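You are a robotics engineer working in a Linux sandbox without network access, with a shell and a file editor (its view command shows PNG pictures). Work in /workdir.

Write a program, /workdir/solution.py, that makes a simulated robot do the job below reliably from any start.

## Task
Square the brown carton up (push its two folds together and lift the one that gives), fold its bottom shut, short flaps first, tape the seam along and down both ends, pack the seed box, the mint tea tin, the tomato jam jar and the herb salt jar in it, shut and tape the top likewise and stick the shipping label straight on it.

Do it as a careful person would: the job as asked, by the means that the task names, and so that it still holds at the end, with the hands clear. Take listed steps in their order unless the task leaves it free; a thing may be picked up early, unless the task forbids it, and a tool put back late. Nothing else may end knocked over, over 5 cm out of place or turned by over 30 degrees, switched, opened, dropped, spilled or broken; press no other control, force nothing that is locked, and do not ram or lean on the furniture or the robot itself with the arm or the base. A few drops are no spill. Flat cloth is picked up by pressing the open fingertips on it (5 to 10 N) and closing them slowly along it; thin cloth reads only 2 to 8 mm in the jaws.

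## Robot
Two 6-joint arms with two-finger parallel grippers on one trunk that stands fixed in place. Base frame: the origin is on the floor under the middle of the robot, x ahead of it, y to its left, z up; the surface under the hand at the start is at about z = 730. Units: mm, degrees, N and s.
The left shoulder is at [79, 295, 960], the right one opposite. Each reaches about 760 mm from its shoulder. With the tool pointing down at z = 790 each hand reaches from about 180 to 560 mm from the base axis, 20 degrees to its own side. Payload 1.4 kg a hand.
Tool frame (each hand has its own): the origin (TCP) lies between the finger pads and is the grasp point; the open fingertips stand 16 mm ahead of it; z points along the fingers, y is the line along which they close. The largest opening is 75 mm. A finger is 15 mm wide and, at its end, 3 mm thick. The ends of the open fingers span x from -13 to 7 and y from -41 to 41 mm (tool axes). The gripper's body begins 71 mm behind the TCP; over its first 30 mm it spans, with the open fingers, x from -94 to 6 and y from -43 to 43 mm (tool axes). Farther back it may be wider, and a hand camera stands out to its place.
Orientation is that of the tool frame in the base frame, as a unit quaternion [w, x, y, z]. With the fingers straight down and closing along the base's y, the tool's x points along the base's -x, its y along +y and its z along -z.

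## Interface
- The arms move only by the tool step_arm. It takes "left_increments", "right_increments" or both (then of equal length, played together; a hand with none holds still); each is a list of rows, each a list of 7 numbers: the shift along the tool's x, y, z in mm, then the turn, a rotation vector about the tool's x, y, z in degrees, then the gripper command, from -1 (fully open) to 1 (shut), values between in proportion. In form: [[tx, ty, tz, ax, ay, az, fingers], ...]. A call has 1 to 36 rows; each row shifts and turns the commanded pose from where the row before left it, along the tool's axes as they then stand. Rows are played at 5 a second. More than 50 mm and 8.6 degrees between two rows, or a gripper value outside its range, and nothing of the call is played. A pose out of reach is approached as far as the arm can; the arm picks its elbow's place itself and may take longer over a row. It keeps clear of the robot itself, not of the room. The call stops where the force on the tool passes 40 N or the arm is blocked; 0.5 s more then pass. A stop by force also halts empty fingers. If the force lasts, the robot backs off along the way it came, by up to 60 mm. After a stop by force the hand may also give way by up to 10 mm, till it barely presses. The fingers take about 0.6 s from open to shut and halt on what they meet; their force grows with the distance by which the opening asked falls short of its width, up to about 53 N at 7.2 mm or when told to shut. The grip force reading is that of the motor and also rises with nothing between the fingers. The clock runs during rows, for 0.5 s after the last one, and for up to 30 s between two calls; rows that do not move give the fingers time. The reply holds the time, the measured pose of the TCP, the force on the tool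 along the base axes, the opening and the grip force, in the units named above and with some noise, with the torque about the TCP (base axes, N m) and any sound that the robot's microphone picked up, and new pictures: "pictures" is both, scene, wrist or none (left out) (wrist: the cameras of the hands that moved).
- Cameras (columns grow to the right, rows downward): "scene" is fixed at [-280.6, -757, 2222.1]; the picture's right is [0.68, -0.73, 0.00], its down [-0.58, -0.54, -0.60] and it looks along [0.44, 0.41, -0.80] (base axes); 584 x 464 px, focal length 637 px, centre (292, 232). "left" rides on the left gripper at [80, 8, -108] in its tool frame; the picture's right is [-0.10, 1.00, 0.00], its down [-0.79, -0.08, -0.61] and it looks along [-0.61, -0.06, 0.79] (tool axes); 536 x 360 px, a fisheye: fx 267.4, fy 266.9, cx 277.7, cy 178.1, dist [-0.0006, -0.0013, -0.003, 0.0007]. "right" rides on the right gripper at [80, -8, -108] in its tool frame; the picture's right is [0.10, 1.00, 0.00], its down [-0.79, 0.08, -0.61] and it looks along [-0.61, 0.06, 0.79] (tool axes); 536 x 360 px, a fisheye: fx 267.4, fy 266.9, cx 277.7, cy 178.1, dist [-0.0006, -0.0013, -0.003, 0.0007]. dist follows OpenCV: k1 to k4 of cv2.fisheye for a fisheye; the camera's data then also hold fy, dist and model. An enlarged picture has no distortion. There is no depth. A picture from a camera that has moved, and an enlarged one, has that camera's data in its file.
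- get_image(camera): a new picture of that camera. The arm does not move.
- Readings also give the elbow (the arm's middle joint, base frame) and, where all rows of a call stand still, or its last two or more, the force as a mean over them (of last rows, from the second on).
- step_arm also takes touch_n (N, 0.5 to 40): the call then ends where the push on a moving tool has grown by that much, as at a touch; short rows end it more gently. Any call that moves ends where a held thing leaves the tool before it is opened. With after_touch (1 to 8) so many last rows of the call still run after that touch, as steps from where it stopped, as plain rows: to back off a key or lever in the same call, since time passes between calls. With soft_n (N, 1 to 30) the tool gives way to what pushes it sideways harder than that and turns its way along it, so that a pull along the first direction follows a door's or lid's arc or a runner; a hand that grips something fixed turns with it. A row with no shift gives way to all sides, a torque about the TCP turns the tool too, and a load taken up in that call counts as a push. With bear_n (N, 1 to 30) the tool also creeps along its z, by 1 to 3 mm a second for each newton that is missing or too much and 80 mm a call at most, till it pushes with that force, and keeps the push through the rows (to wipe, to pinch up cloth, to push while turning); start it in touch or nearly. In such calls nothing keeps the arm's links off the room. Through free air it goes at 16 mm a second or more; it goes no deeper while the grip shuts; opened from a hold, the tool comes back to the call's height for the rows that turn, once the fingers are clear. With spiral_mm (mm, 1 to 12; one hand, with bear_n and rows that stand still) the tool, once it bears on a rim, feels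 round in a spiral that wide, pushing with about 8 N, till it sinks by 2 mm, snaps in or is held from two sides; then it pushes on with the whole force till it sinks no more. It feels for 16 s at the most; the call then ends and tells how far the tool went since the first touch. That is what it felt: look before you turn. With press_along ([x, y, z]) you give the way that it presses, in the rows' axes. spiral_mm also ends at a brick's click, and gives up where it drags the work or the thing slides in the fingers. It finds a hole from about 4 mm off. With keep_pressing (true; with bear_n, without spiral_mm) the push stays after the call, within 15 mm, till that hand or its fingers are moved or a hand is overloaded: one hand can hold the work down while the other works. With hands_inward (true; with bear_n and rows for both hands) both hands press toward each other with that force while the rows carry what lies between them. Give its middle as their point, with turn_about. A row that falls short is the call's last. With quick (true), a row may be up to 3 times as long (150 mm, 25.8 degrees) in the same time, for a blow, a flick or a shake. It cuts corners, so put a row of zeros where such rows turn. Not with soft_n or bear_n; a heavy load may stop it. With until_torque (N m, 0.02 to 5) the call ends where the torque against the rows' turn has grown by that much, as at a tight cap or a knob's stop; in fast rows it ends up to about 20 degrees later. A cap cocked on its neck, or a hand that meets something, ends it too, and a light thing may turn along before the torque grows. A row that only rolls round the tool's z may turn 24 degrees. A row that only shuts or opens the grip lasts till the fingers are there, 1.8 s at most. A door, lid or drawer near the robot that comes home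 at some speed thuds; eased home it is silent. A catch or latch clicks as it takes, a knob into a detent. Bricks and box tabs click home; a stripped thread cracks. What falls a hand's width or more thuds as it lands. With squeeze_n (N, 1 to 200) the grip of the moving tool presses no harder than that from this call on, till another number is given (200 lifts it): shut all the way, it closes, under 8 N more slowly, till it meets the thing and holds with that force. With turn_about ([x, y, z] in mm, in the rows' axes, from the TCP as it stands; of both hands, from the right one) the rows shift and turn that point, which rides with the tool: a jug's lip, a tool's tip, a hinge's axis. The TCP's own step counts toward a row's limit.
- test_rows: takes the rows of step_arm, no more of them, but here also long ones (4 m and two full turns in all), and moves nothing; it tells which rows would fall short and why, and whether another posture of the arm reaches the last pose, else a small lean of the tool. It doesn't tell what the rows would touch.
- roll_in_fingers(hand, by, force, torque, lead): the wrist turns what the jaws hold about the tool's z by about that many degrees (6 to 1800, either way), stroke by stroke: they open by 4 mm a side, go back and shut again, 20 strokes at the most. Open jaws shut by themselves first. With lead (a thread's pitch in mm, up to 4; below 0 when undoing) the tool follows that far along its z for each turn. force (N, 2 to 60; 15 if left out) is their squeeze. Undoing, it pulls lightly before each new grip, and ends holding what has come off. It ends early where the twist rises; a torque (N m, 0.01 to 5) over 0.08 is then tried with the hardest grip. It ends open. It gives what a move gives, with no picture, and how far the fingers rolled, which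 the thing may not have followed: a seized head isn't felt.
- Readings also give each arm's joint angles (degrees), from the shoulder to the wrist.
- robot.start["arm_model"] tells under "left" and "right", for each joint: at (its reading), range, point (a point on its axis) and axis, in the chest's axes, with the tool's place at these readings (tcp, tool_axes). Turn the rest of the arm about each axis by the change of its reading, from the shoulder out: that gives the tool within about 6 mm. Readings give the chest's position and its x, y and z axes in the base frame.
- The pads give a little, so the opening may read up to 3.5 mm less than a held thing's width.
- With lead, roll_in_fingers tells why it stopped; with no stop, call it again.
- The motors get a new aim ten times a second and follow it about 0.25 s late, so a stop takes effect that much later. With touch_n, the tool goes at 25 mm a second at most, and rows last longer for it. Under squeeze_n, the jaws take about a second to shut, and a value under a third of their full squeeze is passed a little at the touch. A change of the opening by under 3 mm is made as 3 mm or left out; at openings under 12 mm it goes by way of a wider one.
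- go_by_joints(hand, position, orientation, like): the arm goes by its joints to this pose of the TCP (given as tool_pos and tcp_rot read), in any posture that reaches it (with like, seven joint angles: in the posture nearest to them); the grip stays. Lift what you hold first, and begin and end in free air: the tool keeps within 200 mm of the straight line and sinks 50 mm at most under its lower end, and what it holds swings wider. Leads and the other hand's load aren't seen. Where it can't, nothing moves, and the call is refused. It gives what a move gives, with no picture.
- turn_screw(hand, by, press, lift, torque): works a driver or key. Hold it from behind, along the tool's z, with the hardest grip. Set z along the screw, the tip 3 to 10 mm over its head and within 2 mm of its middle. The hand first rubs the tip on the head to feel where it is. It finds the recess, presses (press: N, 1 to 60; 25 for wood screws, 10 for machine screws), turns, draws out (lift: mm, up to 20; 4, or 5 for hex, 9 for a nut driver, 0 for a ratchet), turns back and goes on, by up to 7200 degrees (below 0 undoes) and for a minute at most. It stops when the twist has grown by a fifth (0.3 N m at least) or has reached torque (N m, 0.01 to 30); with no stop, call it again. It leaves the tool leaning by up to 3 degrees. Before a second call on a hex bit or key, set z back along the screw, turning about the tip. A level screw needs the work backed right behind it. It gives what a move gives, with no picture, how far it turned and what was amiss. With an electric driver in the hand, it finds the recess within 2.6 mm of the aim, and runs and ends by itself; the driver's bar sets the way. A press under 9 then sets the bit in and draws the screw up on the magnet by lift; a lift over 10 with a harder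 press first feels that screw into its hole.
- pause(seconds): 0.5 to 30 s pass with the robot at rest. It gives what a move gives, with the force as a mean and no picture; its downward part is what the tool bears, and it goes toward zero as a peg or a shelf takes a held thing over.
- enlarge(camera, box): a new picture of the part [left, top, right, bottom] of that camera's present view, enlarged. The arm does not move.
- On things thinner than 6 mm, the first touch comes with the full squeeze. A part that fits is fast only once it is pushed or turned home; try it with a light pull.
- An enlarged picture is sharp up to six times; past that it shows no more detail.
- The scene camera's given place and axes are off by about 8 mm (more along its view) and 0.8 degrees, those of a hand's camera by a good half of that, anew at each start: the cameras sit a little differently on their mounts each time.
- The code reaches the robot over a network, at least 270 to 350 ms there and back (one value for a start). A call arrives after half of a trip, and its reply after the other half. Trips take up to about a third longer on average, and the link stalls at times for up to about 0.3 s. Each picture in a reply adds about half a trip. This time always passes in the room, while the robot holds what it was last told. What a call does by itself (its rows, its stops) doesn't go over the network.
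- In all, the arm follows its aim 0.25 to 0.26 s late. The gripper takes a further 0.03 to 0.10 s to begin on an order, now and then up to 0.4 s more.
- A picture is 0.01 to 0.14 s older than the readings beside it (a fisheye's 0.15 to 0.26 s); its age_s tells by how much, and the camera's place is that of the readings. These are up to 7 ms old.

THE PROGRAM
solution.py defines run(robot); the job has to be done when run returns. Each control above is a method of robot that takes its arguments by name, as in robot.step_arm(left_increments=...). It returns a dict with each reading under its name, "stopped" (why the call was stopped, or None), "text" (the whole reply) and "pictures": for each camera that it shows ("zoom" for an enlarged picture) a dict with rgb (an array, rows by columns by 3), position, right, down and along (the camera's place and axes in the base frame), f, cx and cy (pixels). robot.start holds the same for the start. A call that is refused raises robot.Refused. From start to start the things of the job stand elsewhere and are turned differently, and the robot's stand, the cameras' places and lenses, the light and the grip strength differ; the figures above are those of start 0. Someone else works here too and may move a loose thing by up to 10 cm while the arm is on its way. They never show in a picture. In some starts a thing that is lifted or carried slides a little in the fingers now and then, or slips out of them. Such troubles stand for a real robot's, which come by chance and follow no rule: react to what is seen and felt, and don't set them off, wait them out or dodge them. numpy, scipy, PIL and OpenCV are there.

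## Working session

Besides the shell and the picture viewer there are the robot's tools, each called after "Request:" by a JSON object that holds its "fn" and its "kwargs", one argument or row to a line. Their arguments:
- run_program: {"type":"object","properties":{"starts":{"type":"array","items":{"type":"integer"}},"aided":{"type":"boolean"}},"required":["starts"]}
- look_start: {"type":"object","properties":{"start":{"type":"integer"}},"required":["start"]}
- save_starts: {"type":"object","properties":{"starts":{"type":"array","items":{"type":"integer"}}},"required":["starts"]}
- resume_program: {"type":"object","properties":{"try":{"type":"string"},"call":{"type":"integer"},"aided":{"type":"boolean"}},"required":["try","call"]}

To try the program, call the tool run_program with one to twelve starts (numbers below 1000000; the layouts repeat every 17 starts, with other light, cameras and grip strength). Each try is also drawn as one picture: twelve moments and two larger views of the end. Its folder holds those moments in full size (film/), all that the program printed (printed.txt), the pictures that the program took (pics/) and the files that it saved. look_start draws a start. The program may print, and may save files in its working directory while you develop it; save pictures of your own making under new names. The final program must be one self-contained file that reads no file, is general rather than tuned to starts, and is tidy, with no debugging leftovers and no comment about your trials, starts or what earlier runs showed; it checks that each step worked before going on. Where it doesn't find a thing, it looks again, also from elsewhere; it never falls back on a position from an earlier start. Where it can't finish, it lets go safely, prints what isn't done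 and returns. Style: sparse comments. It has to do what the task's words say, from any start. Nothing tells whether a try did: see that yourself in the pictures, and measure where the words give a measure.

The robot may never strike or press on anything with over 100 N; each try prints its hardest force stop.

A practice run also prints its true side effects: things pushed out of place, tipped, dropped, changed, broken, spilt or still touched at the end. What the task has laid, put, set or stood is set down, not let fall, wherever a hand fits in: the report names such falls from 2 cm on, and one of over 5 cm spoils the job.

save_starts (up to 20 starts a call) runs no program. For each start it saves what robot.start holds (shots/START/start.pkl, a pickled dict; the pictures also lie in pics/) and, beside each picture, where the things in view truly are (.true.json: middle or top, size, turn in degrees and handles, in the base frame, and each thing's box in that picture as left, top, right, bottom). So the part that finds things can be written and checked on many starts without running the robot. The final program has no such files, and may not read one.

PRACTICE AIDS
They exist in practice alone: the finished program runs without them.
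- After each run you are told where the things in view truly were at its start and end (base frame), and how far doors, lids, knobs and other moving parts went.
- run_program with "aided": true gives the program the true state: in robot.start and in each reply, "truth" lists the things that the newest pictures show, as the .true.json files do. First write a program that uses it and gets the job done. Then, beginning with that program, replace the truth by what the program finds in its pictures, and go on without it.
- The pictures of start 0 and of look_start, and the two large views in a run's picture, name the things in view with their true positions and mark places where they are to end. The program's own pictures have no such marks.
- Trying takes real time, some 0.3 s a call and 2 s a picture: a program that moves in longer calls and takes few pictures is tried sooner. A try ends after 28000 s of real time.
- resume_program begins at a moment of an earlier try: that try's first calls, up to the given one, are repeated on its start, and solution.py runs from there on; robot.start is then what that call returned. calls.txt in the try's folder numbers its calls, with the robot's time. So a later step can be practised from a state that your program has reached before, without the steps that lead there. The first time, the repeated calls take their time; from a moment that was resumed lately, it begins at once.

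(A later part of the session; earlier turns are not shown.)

```bash
cd /workdir; cat src/d_shapes.py src/e_look.py src/f_poses.py
```

```text
# ---------------------------------------------------------------- the things

CARD, FLAP = 3.5, 80.0
WIDE, LONG, HIGH = 80.0, 115.0, 50.5  # half of the carton's inner sizes
OPEN, BEGUN, TENT, SHUT = (0, 0, 0, 0), (0, 65, 0, 65), (52, 88, 52, 88), (90, 90, 90, 90)


def carton(square=90, upper=OPEN, lower=OPEN):
    """The carton about its middle, open along z. Its flaps (front, left, back, right) are folded in by the angles."""
    across, parts = WIDE * vec(sin(square), -cos(square), 0), []
    sides = ((-across, 180), (LONG * Y, square), (across, 0), (-LONG * Y, 180 + square))
    for k, (middle, facing) in enumerate(sides):
        S, half, height = pose(middle, rot(Z, facing)), (LONG, WIDE)[k % 2], HIGH - CARD * (k % 2)
        parts.append(block((0, CARD), (-half, half), (-height, height), 'card', S))
        for s, angle in ((1, upper[k]), (-1, lower[k])):
            parts.append(block((0, CARD), (3 - half, half - 3), (0, s * FLAP), 'card', S @ pose(s * height * Z, rot(Y, -s * angle))))
    return parts


def lying(square):
    """The carton on its front wall, about the middle of that wall, with its bottom towards the robot."""
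    return placed(carton(square), pose((0, -WIDE * cos(square), CARD + WIDE * sin(square)), rot(Y, -90)))


def on_side(v):
    return placed(lying(v[3]), frame(*v[:3]))


ON_FLAPS, ON_BOTTOM = 2 * HIGH + FLAP, 2 * HIGH + CARD  # heights of the upper creases


def standing(top):
    """The shape of the carton on end at (x, y, yaw, square, four flap angles)."""
    return lambda v: placed(carton(v[3], v[4:], OPEN if top == ON_FLAPS else SHUT), frame(*v[:3], TABLE + top - HIGH))


def at(parts):
    """The shape of parts that stand on the table at (x, y, yaw)."""
    return lambda v: placed(parts, frame(*v[:3]))


def jar(radius, height, colour):
    return [cylinder(radius - 1, (0, height - 12), colour), cylinder(radius, (height - 12, height), 'gold')]


def resting(parts, R):
    """The parts turned by R and set on the table about their middle."""
    corners = corners_of(parts) @ R.T
    low, high = corners.min(0), corners.max(0)
    return placed(parts, pose(-vec(*(low + high)[:2] / 2, low[2]), R))


FLAT = lying(2)
SEED, TIN, JAM, SALT = 'seed box', 'mint tea tin', 'tomato jam jar', 'herb salt jar'
ITEMS = {
    SEED: [block((-24, 24), (-37.5, 37.5), (0, 30), 'yellow')],
    SALT: jar(23, 58, 'green'),
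    JAM: jar(26, 62, 'red'),
    TIN: [block((-26, 26), (-26, 26), (0, 52), 'blue'), block((-27, 27), (-27, 27), (52, 64), 'blue')],
}
UPRIGHT = np.eye(3)
FALLEN = {SEED: [rot(Y, 90), rot(X, 90)], TIN: [rot(X, 90)], SALT: [rot(X, 90), rot(X, 180)], JAM: [rot(X, 90), rot(X, 180)]}

# The tape gun on its side, x from the handle to the roller.
GUN = [block((-153, -34), (-28, -6), (11, 45), 'red'), cylinder(53, (5, 53), 'tape', (35, 9)), cylinder(12, (4, 54), 'dark', (141.5, -49))]
GUN_BALLS = np.vstack([beads((-140, -17, 28), (-30, -17, 28), 18), beads((75, -35, 29), (135, -42, 29), 24),
                       [(35 + 28 * cos(a), 9 + 28 * sin(a), 29, 27) for a in range(0, 360, 45)]])
ROLLER = vec(141.5, -49, 29)

# The label on its feeder, x pointing away from the edge that stands free.
LABEL = [block((-57, 57), (-38, 38), (74.7, 75), 'white')]
FEEDER = [block((-26, 83), (-58, 58), (0, 74), 'dark')]


def beyond(edge):
    """The instruction card that leans at the back of the table, and the room behind the table."""
    return [block((0, 200), (-470, 60), (0, 310), T=pose((edge + 420, 0, TABLE), rot(Y, 28))), block((edge + 560, 1500), (-1000, 1000), (TABLE, 1500))]


# ---------------------------------------------------------------- looking

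# A thing's shape as it rests, its place (x, y, yaw) and how sure that is.
Seen = namedtuple('Seen', 'parts place score')
NOTHING = Seen(None, None, 0)


def around(place, radius, step=12):
    offsets = np.arange(-radius, radius + 1, step)
    return grid(place[0] + offsets, place[1] + offsets)


def facing(views, parts):
    return [v for v in views if v.sees(corners_of(parts)).any()]


def examine(parts, place, views, slack=(20, 20, 25)):
    """Fit a loose thing near the place."""
    views = facing(views, at(parts)(place))
    if not views:
        return NOTHING
    found = fit(at(parts), place, views, slack, (18, 8, 4), 6)
    colours = filled(parts, views, vec(*found.values[:2], TABLE)[None], found.values[2])[0]
    return Seen(parts, found.values, np.sqrt(found.quality * colours) * min(found.points / 25, 1))


def find_label(views, spots):
    best = NOTHING
    top = [block((-20, 55), (-36, 36), (74, 75), 'white')] + [block(*sides, (74, 75), 'dark') for sides in (((-20, 80), (42, 54)), ((-20, 80), (-54, -42)), ((62, 80), (-50, 50)))]
    for place in likely_places(top, views, spots, range(-90, 91, 15), 5, 15):
        found = fit(at(LABEL), place, facing(views, at(LABEL)(place)) or views, (15, 15, 12), (18, 8, 3), 6, 'dark')
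        best = max(best, Seen(LABEL + FEEDER, found.values, found.quality * min(found.points / 40, 1)), key=lambda s: s.score)
    return best


class Looking(Motion):
    def __init__(self, robot):
        super().__init__(robot)
        self.dice, self.known, self.blank = np.random.default_rng(0), {}, {}
        self.correction, self.edge = pose(), 130
        pictures = robot.start['pictures']
        for h, arm in self.arms.items():
            arm.mount = arm.camera = inv(arm.read) @ View(pictures[h]).T
            self.blank[h] = View(pictures[h], arm, arm.balls_now())
        self.scene = View(pictures['scene'])

    def view(self, camera, picture=None):
        picture = picture or self.robot.get_image(camera=camera)['pictures'][camera]
        return View(picture, self.arms.get(camera), np.vstack([arm.balls_now() for arm in self.arms.values()]), self.correction if camera == 'scene' else pose())

    def overview(self, points):
        """The scene camera's view of the points, enlarged."""
        size = vec(*self.scene.rgb.shape[1::-1])
        pixels = self.scene.project(points).clip(0, size)
        half = size * np.clip((np.ptp(pixels, axis=0) / size).max() / 2 + 0.05, 0.12, 0.5)
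        middle = ((pixels.min(0) + pixels.max(0)) / 2).clip(half, size - half)
        if half[0] > 0.42 * size[0]:
            return self.view('scene')
        return self.view('scene', self.robot.enlarge(camera='scene', box=np.r_[middle - half, middle + half].astype(int).tolist())['pictures']['zoom'])

    def glance(self, points, hands=SIDE):
        """Pictures of the points from where the cameras are now."""
        views = [self.overview(points)]
        for h in hands:
            blank = self.blank[h]
            blank.T = self.arms[h].now() @ self.arms[h].camera
            if blank.sees(points).mean() > 0.2:
                views.append(self.view(h))
        return views

    def park(self, *hands, clear_of=None):
        """Take the hands back, if possible out of the scene camera's sight of the given points."""
        for h in hands:
            arm = self.arms[h]
            here = arm.solve(arm.cmd)[0]

            def cost(q):
                if clear_of is None:
                    return abs(q[0] + 12)
                balls, rays = arm.balls(q), unit(clear_of - self.scene.T[:3, 3])
                miss = np.linalg.norm(np.cross(balls[:, None, :3] - self.scene.T[:3, 3], rays), axis=2) - balls[:, 3:]
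                return (miss.min(0) < 15).mean() + abs(q[0] + 12) / 700

            q = min((vec(turn, -12, 100, 75, 90, 0) for turn in (-12, -35, -60, -85, -110)), key=cost)
            if abs(here - q).max() > 3:
                self.travel(h, arm.true(q), hold=2 * (clear_of is not None))

    def viewpoints(self, hand, points, distance):
        """Free postures from which the hand's camera sees some of the points, and which it sees."""
        arm, blank, middle = self.arms[hand], self.blank[hand], points.mean(0)
        parts, other = self.obstacles(), self.arms[OTHER[hand]].balls_now()
        bearing = np.degrees(np.arctan2(*(middle - arm.base[:3, 3])[1::-1]))
        found = []
        for _ in range(1500):
            turn, tilt, roll, u, v, away = self.dice.uniform((-75, -15, -115, -0.5, -0.5, distance[0]), (75, 65, 115, 0.5, 0.1, distance[1]))
            T = pose(R=pointing(bearing + turn, tilt, roll))
            ray = (T @ arm.mount)[:3, :3] @ unit((u, v, 1))
            T = shifted(T, middle - ray * away - (T @ arm.mount)[:3, 3])
            q, margin = arm.joints_for(T)
            if ray[2] < -0.5 and margin > 6 and self.room(hand, q, parts, other) > 35:
                blank.T = T @ arm.mount
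                sees = blank.sees(points) > 0.9
                for part in parts:
                    sees &= (part.distance(points) < 0) | ~part.blocks(blank.T[:3, 3], points)
                found.append((q, sees))
                if len(found) == 120:
                    break
        return found

    def look(self, hand, points, count=1, distance=(240, 380), variety=0.15):
        """Pictures of the points from several sides."""
        arm, options = self.arms[hand], self.viewpoints(hand, points, distance)
        here, chosen, wanted = arm.solve(arm.cmd)[0], [], np.ones(len(points))

        def worth(option):
            q, sees = option
            new = min([np.linalg.norm(q - c) for c in chosen], default=0)
            return (sees * wanted).sum() / wanted.sum() + variety * new / 100 - 0.1 * np.linalg.norm(q - here) / 100 * (not chosen)

        for _ in range(min(count, len(options))):
            q, sees = max(options, key=worth)
            options = [o for o in options if o[0] is not q]
            chosen.append(q)
            wanted *= np.where(sees, 0.6, 1)
        views = []
        while chosen:
            here = chosen.pop(int(np.argmin([abs(q - here).max() for q in chosen])))
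            self.travel(hand, arm.true(here), hold=2)
            views.append(self.view(hand))
        return views

    def note(self, name, seen):
        self.known[name], self.things[name] = seen, at(seen.parts)(seen.place)
        return frame(*seen.place)

    def vacant(self, spots, name, room=10):
        """Those of the spots that lie on the table and are not taken by another thing."""
        free = spots[:, 0] > self.edge
        for part in self.obstacles(name, 'beyond'):
            free &= part.distance(spots + 8 * Z) > room
        return spots[free]

    def search(self, name, views, spots, fallen=False):
        spots = self.vacant(spots, name)
        if name == 'label':
            return find_label(views, spots)
        if name == 'gun':
            shapes = [(GUN, range(0, 360, 15))]
        else:
            shapes = [(ITEMS[name], {SEED: range(0, 180, 20), TIN: range(0, 90, 22)}.get(name, [0]))]
            shapes += [(resting(ITEMS[name], R), range(0, 360, 20)) for R in FALLEN[name] if fallen]
        found = [examine(parts, place, views) for parts, yaws in shapes for place in likely_places(parts, views, spots, yaws, 4)]
        return max(found, key=lambda seen: seen.score, default=NOTHING)

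    def whole_table(self):
        return grid(np.arange(self.edge + 15, self.edge + 480, 14), np.arange(-760, 480, 14))

    def seek(self, name, views=(), fallen=False):
        """Find a thing anywhere on the table, with more pictures if need be."""
        views, strips = list(views), [('left', 330), ('left', 60), ('right', -200), ('right', -520)]
        expected = self.known[name].place[1] if name in self.known else -520 if name == 'gun' else 200
        strips = sorted(strips, key=lambda s: abs(s[1] - expected))
        best = self.search(name, views, self.whole_table(), fallen) if views else NOTHING
        for hand, y in strips:
            if best.score > 0.42:
                break
            self.park(OTHER[hand])
            views += self.look(hand, grid(self.edge + np.arange(40, 440, 60), y + np.arange(-150, 151, 60)), 2, (280, 420))
            best = self.search(name, views, self.whole_table(), fallen)
        if best.score < 0.3:
            raise Trouble(f'the {name} is nowhere to be seen')
        return self.note(name, best)

    def survey(self):
        """Find the flat carton, calibrate the arms and the scene camera on it and find what stands around it."""
        first = [self.view(c, p) for c, p in self.robot.start['pictures'].items()]
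        spots = grid(range(200, 620, 15), range(-360, 100, 15))
        for _ in range(3):
            guess = likely_places(FLAT, first, spots, range(-48, 49, 8))[0]
            self.things = {'all': [block((130, 1200), (-900, 900), (TABLE, 825)), block((guess[0] + 230, 1200), (-900, 200), (TABLE, 1100))]}
            rim = apply(frame(*guess), [p for p in grid(np.linspace(-130, 130, 5), np.linspace(-275, 115, 7), [15]) if max(abs(p[0]) / 130, abs(p[1] + 80) / 195) == 1])
            views = []
            for hand, ys, count in (('right', -np.arange(300, 560, 50), 1), ('left', np.arange(130, 500, 50), 2)):
                self.park(OTHER[hand], clear_of=rim)
                views += self.look(hand, rim, 6, (250, 400), 0.5)
                views += self.look(hand, grid(guess[0] + np.arange(-150, 220, 50), guess[1] + ys), count, (280, 420))
            self.park('left', clear_of=rim)
            first = [self.view('scene')]
            flat = calibrate([self.left, self.right], views, at(FLAT), likely_places(FLAT, views, spots, range(-48, 49, 8))[0])
            if flat.quality > 0.55:
                return self.take_stock(flat.values, views, first[0])
        raise Trouble('the flat carton is nowhere to be seen')

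    def take_stock(self, place, views, scene):
        self.things = {}
        C = self.note('carton', Seen(FLAT, place, 1))
        xs = np.arange(100, 450, 5)
        strip = grid(xs, range(-500, 300, 20))
        bare = np.where(np.min([p.distance(strip) for p in self.things['carton']], 0) > 25, share(views, 'plain', strip), np.nan)
        bare = np.ma.masked_invalid(bare.reshape(len(xs), -1)).mean(1).filled(0)
        self.edge = max(xs[np.cumsum(0.45 - bare).argmax()] + 3, 130)
        self.things['beyond'] = beyond(self.edge)
        spots = grid(self.edge + np.arange(48, 340, 16), np.arange(-100, 400, 16))
        ring = 48 * np.array([(cos(a), sin(a), 0) for a in range(0, 360, 45)])
        self.ground = spots[(np.nan_to_num(share(views, 'plain', spots[:, None] + ring)).min(1) > 0.45) | (spots[:, 1] < 220)]
        for name in ('gun', 'label', *ITEMS):
            self.seek(name, views)
        parts = [p for name in ('carton', 'gun', *ITEMS) for p in self.things[name]]
        moved = lambda v: C @ pose(v[:3], spin(v[3:])) @ inv(C)
        error = fit(lambda v: placed(parts, moved(v)), np.zeros(6), [scene], (15, 15, 12, 0.8, 0.8, 2), (45, 20, 10, 5), 6)
        self.correction = inv(moved(error.values))
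        self.scene.T = self.correction @ self.scene.T
        return error


# ---------------------------------------------------------------- how the hands meet the carton

# What one hand has to reach in a step: aims(frame, option) for one of the options.
Reach = namedtuple('Reach', 'hand aims options opening carried beside', defaults=((0,), 0, EMPTY, None))


def tip_on_flat(C, hand, force=0, drag=(0, 0), up=0, tilt=20):
    s = SIDE[hand]
    spot = apply(C, (0, -80 + 135 * s, (9, 12)[s < 0] + up))
    bearing = np.degrees(np.arctan2(spot[1] - 300 * s, spot[0] - 60))
    return touch(pose(), spot, pointing(bearing, tilt), vec(7, 0, 16), (*drag, -force))


def tip_at_fold(C, hand, y, z, tilt, force=(0, 0), lean=10):
    s = SIDE[hand]
    return touch(C, (0, y, z), rot(X, -s * tilt) @ rot(Y, -lean) @ DOWN, vec(4, -3 * s, 16), (0, *force))


def tips_at_folds(C, left_up, right_up, force, left_tilt, right_tilt):
    """Both tips on the folds, with the walls that meet on the table raised by the angles."""
    left = vec(-121 + 2 * LONG * cos(left_up), 2 * LONG * sin(left_up))
    right = vec(-121 - 2 * WIDE * cos(right_up), 2 * WIDE * sin(right_up))
    push = unit(right - left) * force
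    under = (3 + left_up / 5) * min(left_up / 12, 1) - 1
    return (tip_at_fold(C, 'left', left[0] - 2, left[1] - under, left_tilt, push),
            tip_at_fold(C, 'right', right[0] - 3 * sin(right_up), right[1] - 3 - 7 * sin(right_up), right_tilt, -push))


OPENING = ((12, 0, 22, 33, 8), (10, 10, 20, 30, 12), (5, 22, 17, 22, 20), (0, 32, 14, 15, 25), (0, 45, 10, 15, 25), (0, 60, 6, 18, 25))
OVERFOLD = ((0, 73, 5, 25, 15), (12, 72, 6, 32, 15), (25, 70, 6, 38, 15), (30, 80, 6, 42, 12), (33, 90, 6, 45, 10), (35, 98, 5, 50, 10), (36, 105, 5, 52, 10))
UNFOLD = ((33, 90, 4, 48, 10), (25, 85, 4, 42, 10), (15, 85, 3, 42, 10), (6, 85, 2, 40, 10), (0, 82, 0, 36, 10), (0, 65, 0, 36, 10))

# Standing the tube up: its angle, the share of the way, the hand's roll and the lift.
RAISING = ((0, 0, 28, 0), (10, 0, 28, 0), (20, 0.02, 28, 0), (30, 0.07, 30, 8), (40, 0.25, 45, 15), (50, 0.51, 60, 18),
           (60, 0.78, 72, 22), (70, 1, 80, 25), (72, 1, 80, 6))
LOWERING = ((80, 1, 80, 3), (90, 1, 80, 3))


def slanted(slant, back):
    along = vec(cos(slant), -sin(slant), 0)
    return pose(-back * along, axes(along, np.cross(Z, along)))


def raising_entry(C, slant, back=0):
    return C @ pose((-117, 25, 2 * WIDE + 1.5 * CARD), rot(Y, 28)) @ slanted(slant, back)


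def raising_grip(start, end, angle, way, roll, up, slant, back=0):
    """The left hand on the upper bottom flap; start and end are the frames of the lying and the standing tube."""
    foot = blend(start @ pose((HIGH + FLAP, 0, 0)), end @ pose((-61, 0, 0)), way)
    hinge = rot(Y, angle) @ (-2 * HIGH - FLAP, 25, 2 * WIDE + 1.5 * CARD) + up * Z
    return foot @ pose(hinge, rot(Y, roll)) @ pose(-66 * X) @ slanted(slant, back)


def side_grip(C, hand, x, z, turn, out=0, force=0):
    """A fingertip's corner on an end wall, which may swing about it."""
    s = SIDE[hand]
    R = rot(Y, turn) @ rot(X, -s * (45 if s > 0 else 32)) @ rot(Y, -25) @ DOWN
    return touch(C, (x, s * (LONG + CARD + out), z), R, vec(7, -3 * s, 16), (0, -s * force, 0))


TURNS = {'left': (0, -12, 12, -24), 'right': (-8, -20, 4, -32)}


# The following frames lie on the carton's axis, at the height of the long flaps' creases.

def short_push(C, hand, angle, turn, force=0):
    """Both open fingertips on a short flap."""
    s, radius = SIDE[hand], np.interp(angle, (90, 120), (62, 54))
    normal = vec(0, s * cos(angle), sin(angle))
    R = rot(normal, turn) @ pointing(-90 * s, np.interp(angle, (60, 90, 120), (44, 42, 38)))
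    spot = vec(0, s * (LONG - radius * sin(angle)), radius * cos(angle) - CARD) + CARD * normal
    return touch(C, spot, R, min((vec(-8, 0, 16), vec(7, 0, 16)), key=lambda edge: R @ edge @ normal), -force * normal)


def back_pinch(C, angle, tilt, back=0, up=0):
    R = rot(Y, -angle) @ pointing(-90, tilt)
    return touch(C, vec(WIDE, 80, up) + rot(Y, -angle) @ (CARD / 2, 0, 47) - back * R[:, 2], R, vec(7, 0, 16))


def truing_pinch(C, hand, square, tilt, up=0, flap=0):
    """The left hand on the back flap or the right hand on the front flap of the skewed carton."""
    s, R = SIDE[hand], pointing(-90 * SIDE[hand], tilt)
    spot = s * vec(WIDE * sin(square) + CARD / 2 - 66 * sin(flap), 48 - WIDE * cos(square), 0) + (66 * cos(flap) + up) * Z
    return touch(C, spot, R, vec(0, 0, 0))


def iron(C, z):
    """The right hand's tip on one short flap and its heel on the other."""
    return touch(C, (-24, 0, z), pointing(88, 39, 180), vec(-52, 0, -22))


def back_press(C, azimuth, z, force=0):
    return touch(C, (36, -15, z), pointing(azimuth, 29, 180), vec(-8, 0, 16), (0, 0, -force))


def front_hook(C, angle, up=0, force=(0, 0, 0), y=48):
    return touch(C, vec(-WIDE, y, up) + rot(Y, angle) @ (-CARD, 0, 58), pointing(-90, 58), vec(7, -22, 16), force)


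def bridge(C, z, tilt, force=0):
    """The left hand's open fingers on both long flaps."""
    return touch(C, (0, 70, CARD + z), pointing(-90, tilt), vec(7, 0, 16), (0, 0, -force))


def corner_pin(C, z, way, force=0):
    return touch(C, (56, 75, CARD + z), pointing(*way, -90), TIP, (0, 0, -force))


GUN_GRIP = pose((-48, -17, 27), rot(Z, 180) @ DOWN)


def roller_at(C, y, z, slope, force=(0, 0), grip=GUN_GRIP):
    """The gun in the plane of the seam, its roller's middle at y and z over the top; at slope 90 it points down."""
    G = C @ pose((0, y, CARD + z), rot(X, slope - 90) @ axes(-X, -Z)) @ pose(-ROLLER)
    return Aim(G @ grip, C[:3, :3] @ (0, *force), apply(inv(grip), ROLLER))


def label_pinch(F, tilt, x=0, z=0):
    """F is the label's frame, on its face."""
    return F @ pose((x - 54, 0, z + 2), pointing(0, tilt, 90))


def label_seat(C, side):
    return C @ pose((40 * side, 0, CARD), rot(Z, -90))


def holding(hand, *grips):
    return Reach(hand, lambda C, turn: [side_grip(C, hand, x, z, turn, *k) for x, z in grips for k in ((30,), (0, 11))], TURNS[hand])


SLANTS = (60, 68, 52, 76)
SQUARED = pose((-2, -28, 0))  # how the wall on the table moves while the carton is opened
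PIVOTS = (((-50, -62), (-40, -31), (-15, 4), (-5, 14), (-5, -48)), ((-27, -98), (-15, -66), (0, -43), (0, -87)))

SLIDING = [Reach(h, lambda C, tilt, h=h: [tip_on_flat(C, h, 8, tilt=tilt), tip_on_flat(C, h, up=60, tilt=tilt)], (20, 28)) for h in SIDE]
TAKING_UP = Reach('left', lambda C, slant: [raising_entry(C, slant, 70), raising_entry(C, slant), raising_grip(C, C, *RAISING[3], slant)], SLANTS, 75)
PUTTING_DOWN = Reach('left', lambda C, slant: [raising_grip(shifted(C, -ON_FLAPS * Z), shifted(C, -ON_FLAPS * Z), *k, slant) for k in (RAISING[-2], LOWERING[-1])], SLANTS, 45)
TRUING = {h: Reach(h, lambda C, tilt, h=h: [truing_pinch(C, h, a, tilt, b) for a, b in ((80, 38), (106, 0), (92, 38))], tilts, 40)
          for h, tilts in (('left', (60, 68, 52)), ('right', (35, 45, 25)))}
SHORT_FLAPS = {h: Reach(h, lambda C, turn, h=h: [short_push(C, h, a, turn, 3 * (a > 0)) for a in (-18, 30, 80, 115)], (0, 8, -8, 16, -16, 24), 40) for h in SIDE}
PINCHING = Reach('left', lambda C, tilt: [back_pinch(C, a, tilt, b) for a, b in ((-4, 50), (0, 0), (45, 0), (76, 0), (76, 45))], (75, 82, 68, 88), 10)
IRONING = Reach('right', lambda C, azimuth: [iron(C, 100), iron(C, -8), back_press(C, azimuth, 70), back_press(C, azimuth, CARD, 24)], (100, 95, 88))
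HOOKING = Reach('left', lambda C, _: [front_hook(C, -10, 45), front_hook(C, 20, 0, (6, 0, -3)), front_hook(C, 90, 0, (0, 0, -20))], (0,), 44)
BRIDGING = Reach('left', lambda C, tilt: [bridge(C, 70, tilt), bridge(C, 0, tilt, 21)], (32, 40, 48, 24), 75)
ROLLING = Reach('right', lambda C, _: [roller_at(C, *k) for k in ((130, -58, 39, (-5, -1)), (135, 12, 39, (0, -4)), (160, -40, 54), (-170, -40, 120),
                                                               (-130, -55, 120, (6, 0)), (-100, 12, 85, (0, -9)))], (0,), 22, balls_at(inv(GUN_GRIP), GUN_BALLS))
PINNING = Reach('left', lambda C, way: [corner_pin(C, 2, way, 14), corner_pin(C, 40, way)], ((-140, 54), (-130, 56), (-137, 60), (-125, 58)), beside=ROLLING)
CARRYING = {h: holding(h, (0, -34)) for h in SIDE}
TURNING = {h: holding(h, PIVOTS[0][0], PIVOTS[0][3], PIVOTS[1][0]) for h in SIDE}

# What a step asks of the carton's place: the hands' reach, the room on the table and how far it may stand over the edge.
Task = namedtuple('Task', 'reaches yaws xs ys overhang', defaults=((-84, 84), (-119, 119), -8))
SQUARING = Task([
    Reach('left', lambda C, slant: TAKING_UP.aims(C @ SQUARED, slant), SLANTS, 75),
    Reach('left', lambda C, _: [tip_at_fold(C, 'left', 100, 0, 8, (0, -5)), tip_at_fold(C, 'left', 104, 45, 33, (-46, -5))] + [tips_at_folds(C, *k)[0] for k in (OVERFOLD[0], OVERFOLD[-1], UNFOLD[-1])]),
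    Reach('right', lambda C, _: [tip_at_fold(C, 'right', -283, 0, 8), tip_at_fold(C, 'right', -283, 0, 8, (32, -12))] + [tips_at_folds(C, *k)[1] for k in (OPENING[3], OVERFOLD[-1])]),
], (0, -8, 8, 16), (-131, 131), (-275, 115), 30)
FOLDING = Task([PINCHING, IRONING, HOOKING, *SHORT_FLAPS.values(), *CARRYING.values()], (0, -8, 8))
STANDING_UP = FOLDING._replace(reaches=FOLDING.reaches + [PUTTING_DOWN, *TRUING.values()])
TAPING = Task([ROLLING, PINNING, BRIDGING, *CARRYING.values()], (36, 31, 41, 26))
TURNING_OVER = Task([*TURNING.values(), *CARRYING.values()], (0, -8, 8, 16), (-135, 115), overhang=30)
```

```bash
cd /workdir; cat src/g_plan.py src/i_carton.py
```

```text
# ---------------------------------------------------------------- where to work

AMPLE, ENOUGH = 8.0, 3.0  # degrees from the joints' limits, or half the mm from other things


def footprint(task, place):
    spots = grid(np.linspace(*task.xs, 9), np.linspace(*task.ys, 13), [15])
    return np.c_[apply(frame(*place), spots), np.zeros(len(spots))]


def distance(a, b):
    return np.linalg.norm((np.subtract(a[:3], b[:3])) * (1, 1, 2))


class Planning(Looking):
    top = 0

    def filled_by(self, reach, C, option):
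        arm = self.arms[reach.hand]
        return np.vstack([arm.balls(arm.joints_for(aim)[0], reach.opening, reach.carried) for aim in reach.aims(C, option)])

    def ease(self, reach, C, parts=(), floor=-np.inf):
        """How well a hand reaches its aims, with the best of the options, and that option."""
        arm, best = self.arms[reach.hand], (floor, None)
        other = self.filled_by(reach.beside, C, 0) if reach.beside else None
        for option in reach.options:
            least = AMPLE
            for aim in reach.aims(C, option):
                q, margin = arm.joints_for(aim)
                least = min(least, margin)
                if least > best[0]:
                    balls = arm.balls(q, reach.opening, reach.carried)
                    least = min(least, clearance(balls, [*parts, *BODY]) / 2, spacing(balls, other) / 2 if reach.beside else least)
                if least <= best[0]:
                    break
            best = max(best, (least, option), key=lambda b: b[0])
            if least == AMPLE:
                break
        return best if best[1] is not None else (-np.inf, None)

    def option(self, reach, C):
        return self.ease(reach, C, self.obstacles('carton'))[1]

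    def suited(self, task, top, place, parts, floor=-np.inf):
        ground = footprint(task, place)
        least = min(AMPLE, clearance(ground, parts) / 2, ENOUGH + (ground[:, 0].min() + task.overhang - self.edge) / 2)
        for reach in task.reaches:
            if least > floor:
                least = min(least, self.ease(reach, frame(*place, TABLE + top), parts, floor)[0])
        return least

    def place_for(self, task, top, here, parts, enough=ENOUGH):
        """The present place if it suits the task enough, else the nearest that suits it well."""
        if self.suited(task, top, here[:3], parts, enough - 1) >= enough:
            return vec(*here[:3])
        best = -np.inf, None
        for place in sorted(grid(range(305, 541, 15), range(-270, 1, 15), task.yaws), key=lambda p: distance(p, here)):
            cost = distance(place, here) / 45
            if AMPLE - cost > best[0]:
                best = max(best, (self.suited(task, top, place, parts, best[0] + cost) - cost, place), key=lambda b: b[0])
        return best[1]

    def sweep(self, task, top, place, parts):
        """Spheres that fill what the carton and the arms take up in a task."""
        C = frame(*place, TABLE + top)
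        return np.vstack([footprint(task, place)] + [self.filled_by(r, C, self.ease(r, C, parts)[1]) for r in task.reaches])

    def fixtures(self, task):
        return self.obstacles('carton', *ITEMS, *['gun'] * (task is TAPING))

    def work_room(self):
        """Plan where the carton is to be in each step, as if the items were not there."""
        here, self.plan, balls = self.known['carton'].place, {}, []
        for task, top in ((SQUARING, 0), (STANDING_UP, ON_FLAPS), (TAPING, ON_FLAPS), (TURNING_OVER, ON_FLAPS), (PACKING, ON_BOTTOM), (FOLDING, ON_BOTTOM), (TAPING, ON_BOTTOM)):
            place = self.place_for(task, top, here, self.fixtures(task), ENOUGH if task is SQUARING else np.inf)
            balls += [self.sweep(task, top, place, self.fixtures(task)), footprint(task, (here + place) / 2)]
            self.plan[id(task), top] = place
            here = planar(frame(*place) @ SQUARED) if task is SQUARING else place
        balls = np.vstack(balls)
        return balls[balls[:, 2] - balls[:, 3] < TABLE + 110]

    def locate(self, shape, guesses, slack, hands=()):
        """Find the carton again; the guesses are the states in which it may be."""
        points = corners_of(shape(guesses[0]))
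        self.things['carton'] = shape(guesses[0])
        self.park(*(h for h in SIDE if not len(self.arms[h].carried)), clear_of=points)
        views, spare = self.glance(points), [h for h in ('right', 'left', 'right', 'left') if not len(self.arms[h].carried)]
        for hand in hands:
            views += self.look(hand, points, 1, (300, 420))
        starts = list(guesses)
        while True:
            found = max((fit(shape, g, views, slack) for g in starts), key=lambda f: f.quality * f.points)
            if found.quality > 0.62 and (found.doubt[:3] < (2, 2, 1.5)).all() or not spare:
                break
            views += self.look(spare.pop(0), points, 1, (320, 450))
            x, y, yaw = guesses[0][:3]
            starts = [found.values] + [np.r_[place, g[3:]] for g in guesses for place in likely_places(
                placed(shape(np.r_[0, 0, 0, g[3:]]), pose(-TABLE * Z)), views, around((x, y), 120, 15), yaw + np.arange(-32, 33, 8), 2)]
        if found.quality < 0.45:
            raise Trouble('the carton is not as it should be')
        self.things['carton'], self.box = shape(found.values), found.values
        return found.values

    def locate_standing(self, place, *flaps, hands=()):
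        slack = (20, 20, 8, 5, 12, 5, 12, 5)
        return self.locate(standing(self.top), [np.r_[place[:3], 90, f] for f in flaps], slack, hands)

    def crease_frame(self):
        return frame(*self.box[:3], TABLE + self.top)


# ---------------------------------------------------------------- the carton

class Building(Handling):
    def both(self, aim, steps, **options):
        self.move(**{h: [aim(h, *step) for step in steps] for h in SIDE}, **options)

    def approach(self, aims, opening=0):
        for h in ('right', 'left'):
            self.travel(h, aims[h], opening)

    def back_off(self, trouble):
        """After a mishap, open the empty hands and draw them back and up."""
        print(f'Trying again: {trouble}')
        empty = {h: arm for h, arm in self.arms.items() if not len(arm.carried)}
        self.move(hold=3, openings={h: [max(arm.opening, 20)] for h, arm in empty.items()}, **{h: arm.now() for h, arm in self.arms.items()})
        self.move(mm=15, **{h: shifted(arm.now() @ pose(-40 * Z), 50 * Z) for h, arm in self.arms.items() if self.tip(h)[2] < TABLE + self.top + 110})

    def locate_lying(self, place, *squares, hands=()):
        found = self.locate(on_side, [np.r_[place[:3], s] for s in squares], (20, 20, 8, 1 if squares == (2,) else 10), hands)
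        return frame(*found[:3])

    def slide_flat(self):
        """Drag the flat carton, with both fingertips pressed on it, to where it can be opened."""
        for _ in range(4):
            goal = self.place_for(SQUARING, 0, self.box, self.obstacles('carton'))
            if distance(goal, self.box) < 8:
                return
            C, D = frame(*self.box[:3]), frame(*goal)
            tilt = {r.hand: self.option(r, blend(C, D, 0.5)) for r in SLIDING}
            way = {h: unit((tip_on_flat(D, h).T - tip_on_flat(C, h).T)[:2, 3]) for h in SIDE}
            aim = lambda h, t, force, drag, up: tip_on_flat(blend(C, D, t), h, force, drag * way[h], up, tilt[h])
            self.approach({h: aim(h, 0, 0, 0, 70) for h in SIDE})
            self.both(aim, [(0, 0, 0, 15)])
            self.both(aim, [(0, 0, 0, 0), (0, 9, 0, 0)], mm=6, hold=2)
            self.both(aim, [(t, 9, 4, 0) for t in (0, 0.25, 0.5, 0.75, 1)], mm=7, hold=2)
            self.both(aim, [(1, 0, 0, 0), (1, 0, 0, 60)], mm=10)
            self.locate_lying(goal, 2)

    def open_up(self, push):
        """Push the folds together, lift the left one till the carton gives, and bend it over till it stays square."""
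        C = frame(*self.box[:3])
        left, right = (lambda *a, h=h: tip_at_fold(C, h, *a) for h in SIDE)
        folds = lambda h, *k: tips_at_folds(C, *k)[h == 'right']
        self.approach({'left': left(124, 75, 8), 'right': right(-283, 75, 8)})
        self.move(left=left(124, 8, 8), right=right(-283, 8, 8), hold=2)
        self.move(left=[left(124, 0, 8), left(124, 0, 8, (0, -6))], right=[right(-283, 0, 8), right(-283, 0, 8, (0, -12))], mm=5, hold=2)
        self.move(left=left(104, 0, 8, (-4, -4)), mm=5, hold=2)
        self.move(left=left(106, 0, 12, (-12, 0)), right=right(-283, 0, 8, (7, -12)), mm=5, hold=2)
        self.move(left=[left(106, 20, 18, (-10, 0.5)), left(104, 45, 33, (-10, 0))], mm=5, deg=3, hold=1)
        span = lambda: np.linalg.norm(self.tip('left') - self.tip('right'))
        flat = span()
        for force in range(32, 57, 4):
            self.move(left=left(104, 45, 33, (-force, -0.11 * force)), right=right(-283, 0, 8, (0.7 * force, -12)), mm=6, hold=3)
            if self.force('left') @ C[:3, 1] > push or span() < flat - 24:
                break
        self.both(folds, OPENING[:-1], mm=6, deg=3, hold=2)
        if span() < 368:
            self.both(folds, OPENING[-1:] + OVERFOLD, mm=8, deg=3)
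            self.rest(12)
            self.both(folds, UNFOLD, mm=8, deg=3)
            self.move(left=left(150, 120, 36), right=right(-230, 200, 10))
        else:
            self.both(folds, OPENING[2::-1], mm=8, deg=3)
            self.move(left=[left(106, 4, 15), left(126, 4, 15), left(126, 75, 15)], right=[right(-283, 2, 8), right(-290, 4, 8), right(-290, 75, 8)], mm=10)

    def square_up(self):
        for push in (29, 32, 32, 34):
            self.slide_flat()
            try:
                self.open_up(push)
            except Trouble as trouble:
                self.back_off(trouble)
            self.locate_lying(planar(frame(*self.box[:3]) @ SQUARED), 90, 2, hands=['right'])
            if self.box[3] > 70:
                return
        raise Trouble('the carton does not stay square')

    def stand_up(self):
        """Lift the tube by its upper bottom flap and stand it on its top flaps."""
        start, parts = frame(*self.box[:3]), self.obstacles('carton')
        place = self.place_for(STANDING_UP, ON_FLAPS, self.box, parts, np.inf)
        end = frame(*place)
        whole = lambda _, slant: TAKING_UP.aims(start, slant) + [raising_grip(start, end, *k, slant) for k in RAISING[4:] + LOWERING]
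        slant = self.option(TAKING_UP._replace(aims=whole), None)
        grip = lambda *k, back=0: raising_grip(start, end, *k, slant, back)
        self.park('right')
        self.travel('left', raising_entry(start, slant, 75), 75)
        self.jaws('left', 75, hold=0, squeeze_n=200)
        self.move(left=raising_entry(start, slant), mm=15, hold=2)
        self.move(left=grip(*RAISING[0]), mm=7, hold=3, openings={'left': (60, 45, 30, 15, 0)})
        self.move(left=[grip(*k) for k in RAISING[1:-1]], mm=18, hold=1)
        self.move(left=grip(*RAISING[-1]), mm=8, hold=2)
        self.jaws('left', 24)
        self.move(left=[grip(*k) for k in LOWERING], mm=10, hold=1)
        self.jaws('left', 45)
        self.move(left=grip(90, 1, 80, 20, back=65), mm=15)
        self.top = ON_FLAPS
        self.locate_standing(place, OPEN, hands=['left'])

    def true_up(self):
        """Pull the standing tube square by its long flaps."""
        for most in (104, 116, 128):
            if 88.5 < self.box[3] < 95:
                return
            C, square = self.crease_frame(), self.box[3]
            tilt, flap = {h: self.option(TRUING[h], C) for h in SIDE}, {'left': self.box[6], 'right': self.box[4]}
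            pinch = lambda h, angle, up=0, bent=0: truing_pinch(C, h, angle, tilt[h], up, bent * flap[h] - 2 * (1 - bent))
            self.approach({h: pinch(h, square, 45, 1) for h in SIDE}, 40)
            self.both(pinch, [(square, 0, 1)], mm=15, hold=1)
            self.play({h: [arm.cmd] * 5 for h, arm in self.arms.items()}, {h: (20, 0) for h in SIDE}, squeeze_n=200)
            self.both(pinch, [(a,) for a in np.linspace(square, most if square < 90 else 90, 4)], mm=5, hold=5)
            self.both(pinch, [(91,)], mm=5, hold=1)
            self.both(pinch, [(91,)] * 3 + [(91, 45)], mm=15, openings={h: [40] for h in SIDE})
            self.locate_standing(self.box, OPEN, hands=['right'])

    def fold_short(self):
        C, most = self.crease_frame(), 115 if self.top == ON_FLAPS else 105
        turn = {h: self.option(SHORT_FLAPS[h], C) for h in SIDE}
        push = lambda h, angle, force: short_push(C, h, angle, turn[h], force)
        self.approach({h: shifted(push(h, -20, 0).T, 35 * Z) for h in SIDE}, 40)
        self.both(push, [(-18, 0)], mm=15, hold=1)
        self.both(push, [(0, 0), (15, 2), (30, 3), (45, 3), (60, 3), (75, 3), (90, 3), (most, 3)], mm=10, hold=2)
        self.both(push, [(80, 0), (50, 0), (25, 0)], mm=12)
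        self.rise(*SIDE, by=40)
        self.locate_standing(self.box, BEGUN, OPEN, hands=['left'])

    def fold_long(self):
        """While the right hand holds the short flaps down, the left folds the back flap; then the front flap."""
        C = self.crease_frame()
        tilt, azimuth = self.option(PINCHING, C), self.option(IRONING, C)
        pinch = lambda angle, back=0, up=0: back_pinch(C, angle, tilt, back, up)
        press = lambda *k: back_press(C, azimuth, *k)
        self.travel('right', iron(C, 110), 0)
        self.travel('left', pinch(-4, 55), 18)
        self.move(left=pinch(-4), right=iron(C, 55), mm=15, hold=1)
        self.jaws('left', 0, squeeze_n=200)
        self.move(left=pinch(0), right=iron(C, -8), mm=10, hold=2)
        self.move(left=[pinch(a) for a in (10, 20, 30, 45)], mm=8, deg=5, hold=1)
        self.move(right=[iron(C, 40), iron(C, 85)], mm=15)
        self.move(left=[pinch(a) for a in (55, 65, 77)], right=[iron(C, 85), press(70), press(50)], mm=15, deg=5, hold=1)
        self.move(right=press(12), mm=8, hold=2)
        self.jaws('left', 14)
        self.move(left=pinch(77, 50), mm=15)
        self.move(right=[press(CARD), press(CARD, 24)], left=[pinch(77, 55, 25), shifted(pinch(40, 55, 55).T, C[:3, :3] @ (-60, 0, 0))], openings={'left': [44]})
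        self.move(left=[front_hook(C, -10, 60, y=120), front_hook(C, -10, 50)])
        self.move(left=front_hook(C, -10), mm=12, hold=2)
        pushes = ((0, 0, 0), (10, 6, 3), (20, 6, 3), (30, 4, 5), (45, 4, 5), (60, 2, 6), (75, 2, 6), (90, 0, 12), (90, 0, 22))
        self.move(left=[front_hook(C, a, 0, (along, 0, -down)) for a, along, down in pushes], mm=8, hold=3)
        self.move(right=press(75), left=[front_hook(C, 90), front_hook(C, 90, 75)], mm=10)
        self.locate_standing(self.box, TENT, BEGUN)

    def fold_shut(self):
        for _ in range(5):
            if min(self.box[4], self.box[6]) > 35:
                return
            begun = min(self.box[5], self.box[7]) > 40 and self.box[3] > 80
            try:
                if begun:
                    self.settle(FOLDING, BEGUN, leeway=5)
                    self.fold_long()
                    continue
                self.settle(STANDING_UP if self.top == ON_FLAPS else FOLDING, self.box[4:], leeway=3 * (self.top == ON_FLAPS))
                if self.top == ON_FLAPS:
                    self.true_up()
                self.fold_short()
            except Trouble as trouble:
                self.back_off(trouble)
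                self.locate_standing(self.box, OPEN, BEGUN, TENT, hands=['right'])
        raise Trouble('the flaps do not stay folded')

    def hold_sides(self, C, x, z, turns):
        aim = lambda h, *k: side_grip(C, h, x, z, turns[h], *k)
        self.approach({h: aim(h, 32) for h in SIDE})
        self.both(aim, [(0,)], mm=10, hold=1)
        self.both(aim, [(0, 11)], mm=10, hold=2)

    def settle(self, task, *flaps, leeway=0):
        """Move the standing carton, between two fingertips, to a place that suits the task."""
        for _ in range(3):
            goal = self.place_for(task, self.top, self.box, self.obstacles('carton', *self.packed, *['gun'] * (task is TAPING)), ENOUGH - leeway)
            if distance(goal, self.box) < 8:
                return
            C, D = self.crease_frame(), frame(*goal, TABLE + self.top)
            first, last = ({h: self.option(CARRYING[h], F) for h in SIDE} for F in (C, D))
            lift = 0 if self.packed else 10
            aim = lambda h, t, up, *k: side_grip(blend(C, D, t), h, 0, up - 34, first[h] + t * (last[h] - first[h]), *k)
            self.hold_sides(C, 0, -34, first)
            self.both(aim, [(t, lift, 0, 11) for t in (0, 0.33, 0.67, 1)] + [(1, 0, 0, 11)], mm=10, deg=5, hold=2)
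            self.both(aim, [(1, 0, 0), (1, 5, 32)], mm=10)
            for name in self.packed:
                self.things[name] = placed(self.things[name], D @ inv(C))
            self.locate_standing(goal, *flaps)

    def turn_over(self):
        """Two quarter turns: lifted off centre between two fingertips, the carton swings round by its weight."""
        self.settle(TURNING_OVER, SHUT)
        C = self.crease_frame()
        turns = {h: self.option(TURNING[h], C) for h in SIDE}
        aim = lambda h, x, z, *k: side_grip(C, h, x, z, turns[h], *k)
        self.hold_sides(C, *PIVOTS[0][0], turns)
        for path, then in zip(PIVOTS, ([(*PIVOTS[1][0], 20), (*PIVOTS[1][0], 0)], [(0, -20, 45)])):
            self.both(aim, [(*path[0], 0, 11)], mm=10, hold=2)
            self.both(aim, [(*p, 0, 11) for p in path[1:-1]], mm=10, hold=3)
            self.both(aim, [(*path[-1], 0, 11)], mm=10, hold=2)
            self.both(aim, [(*path[-1], 0), (*path[-1], 22)] + then, mm=10, hold=1)
        self.top = ON_BOTTOM
        self.locate_standing(self.box, OPEN, hands=['right'])
```

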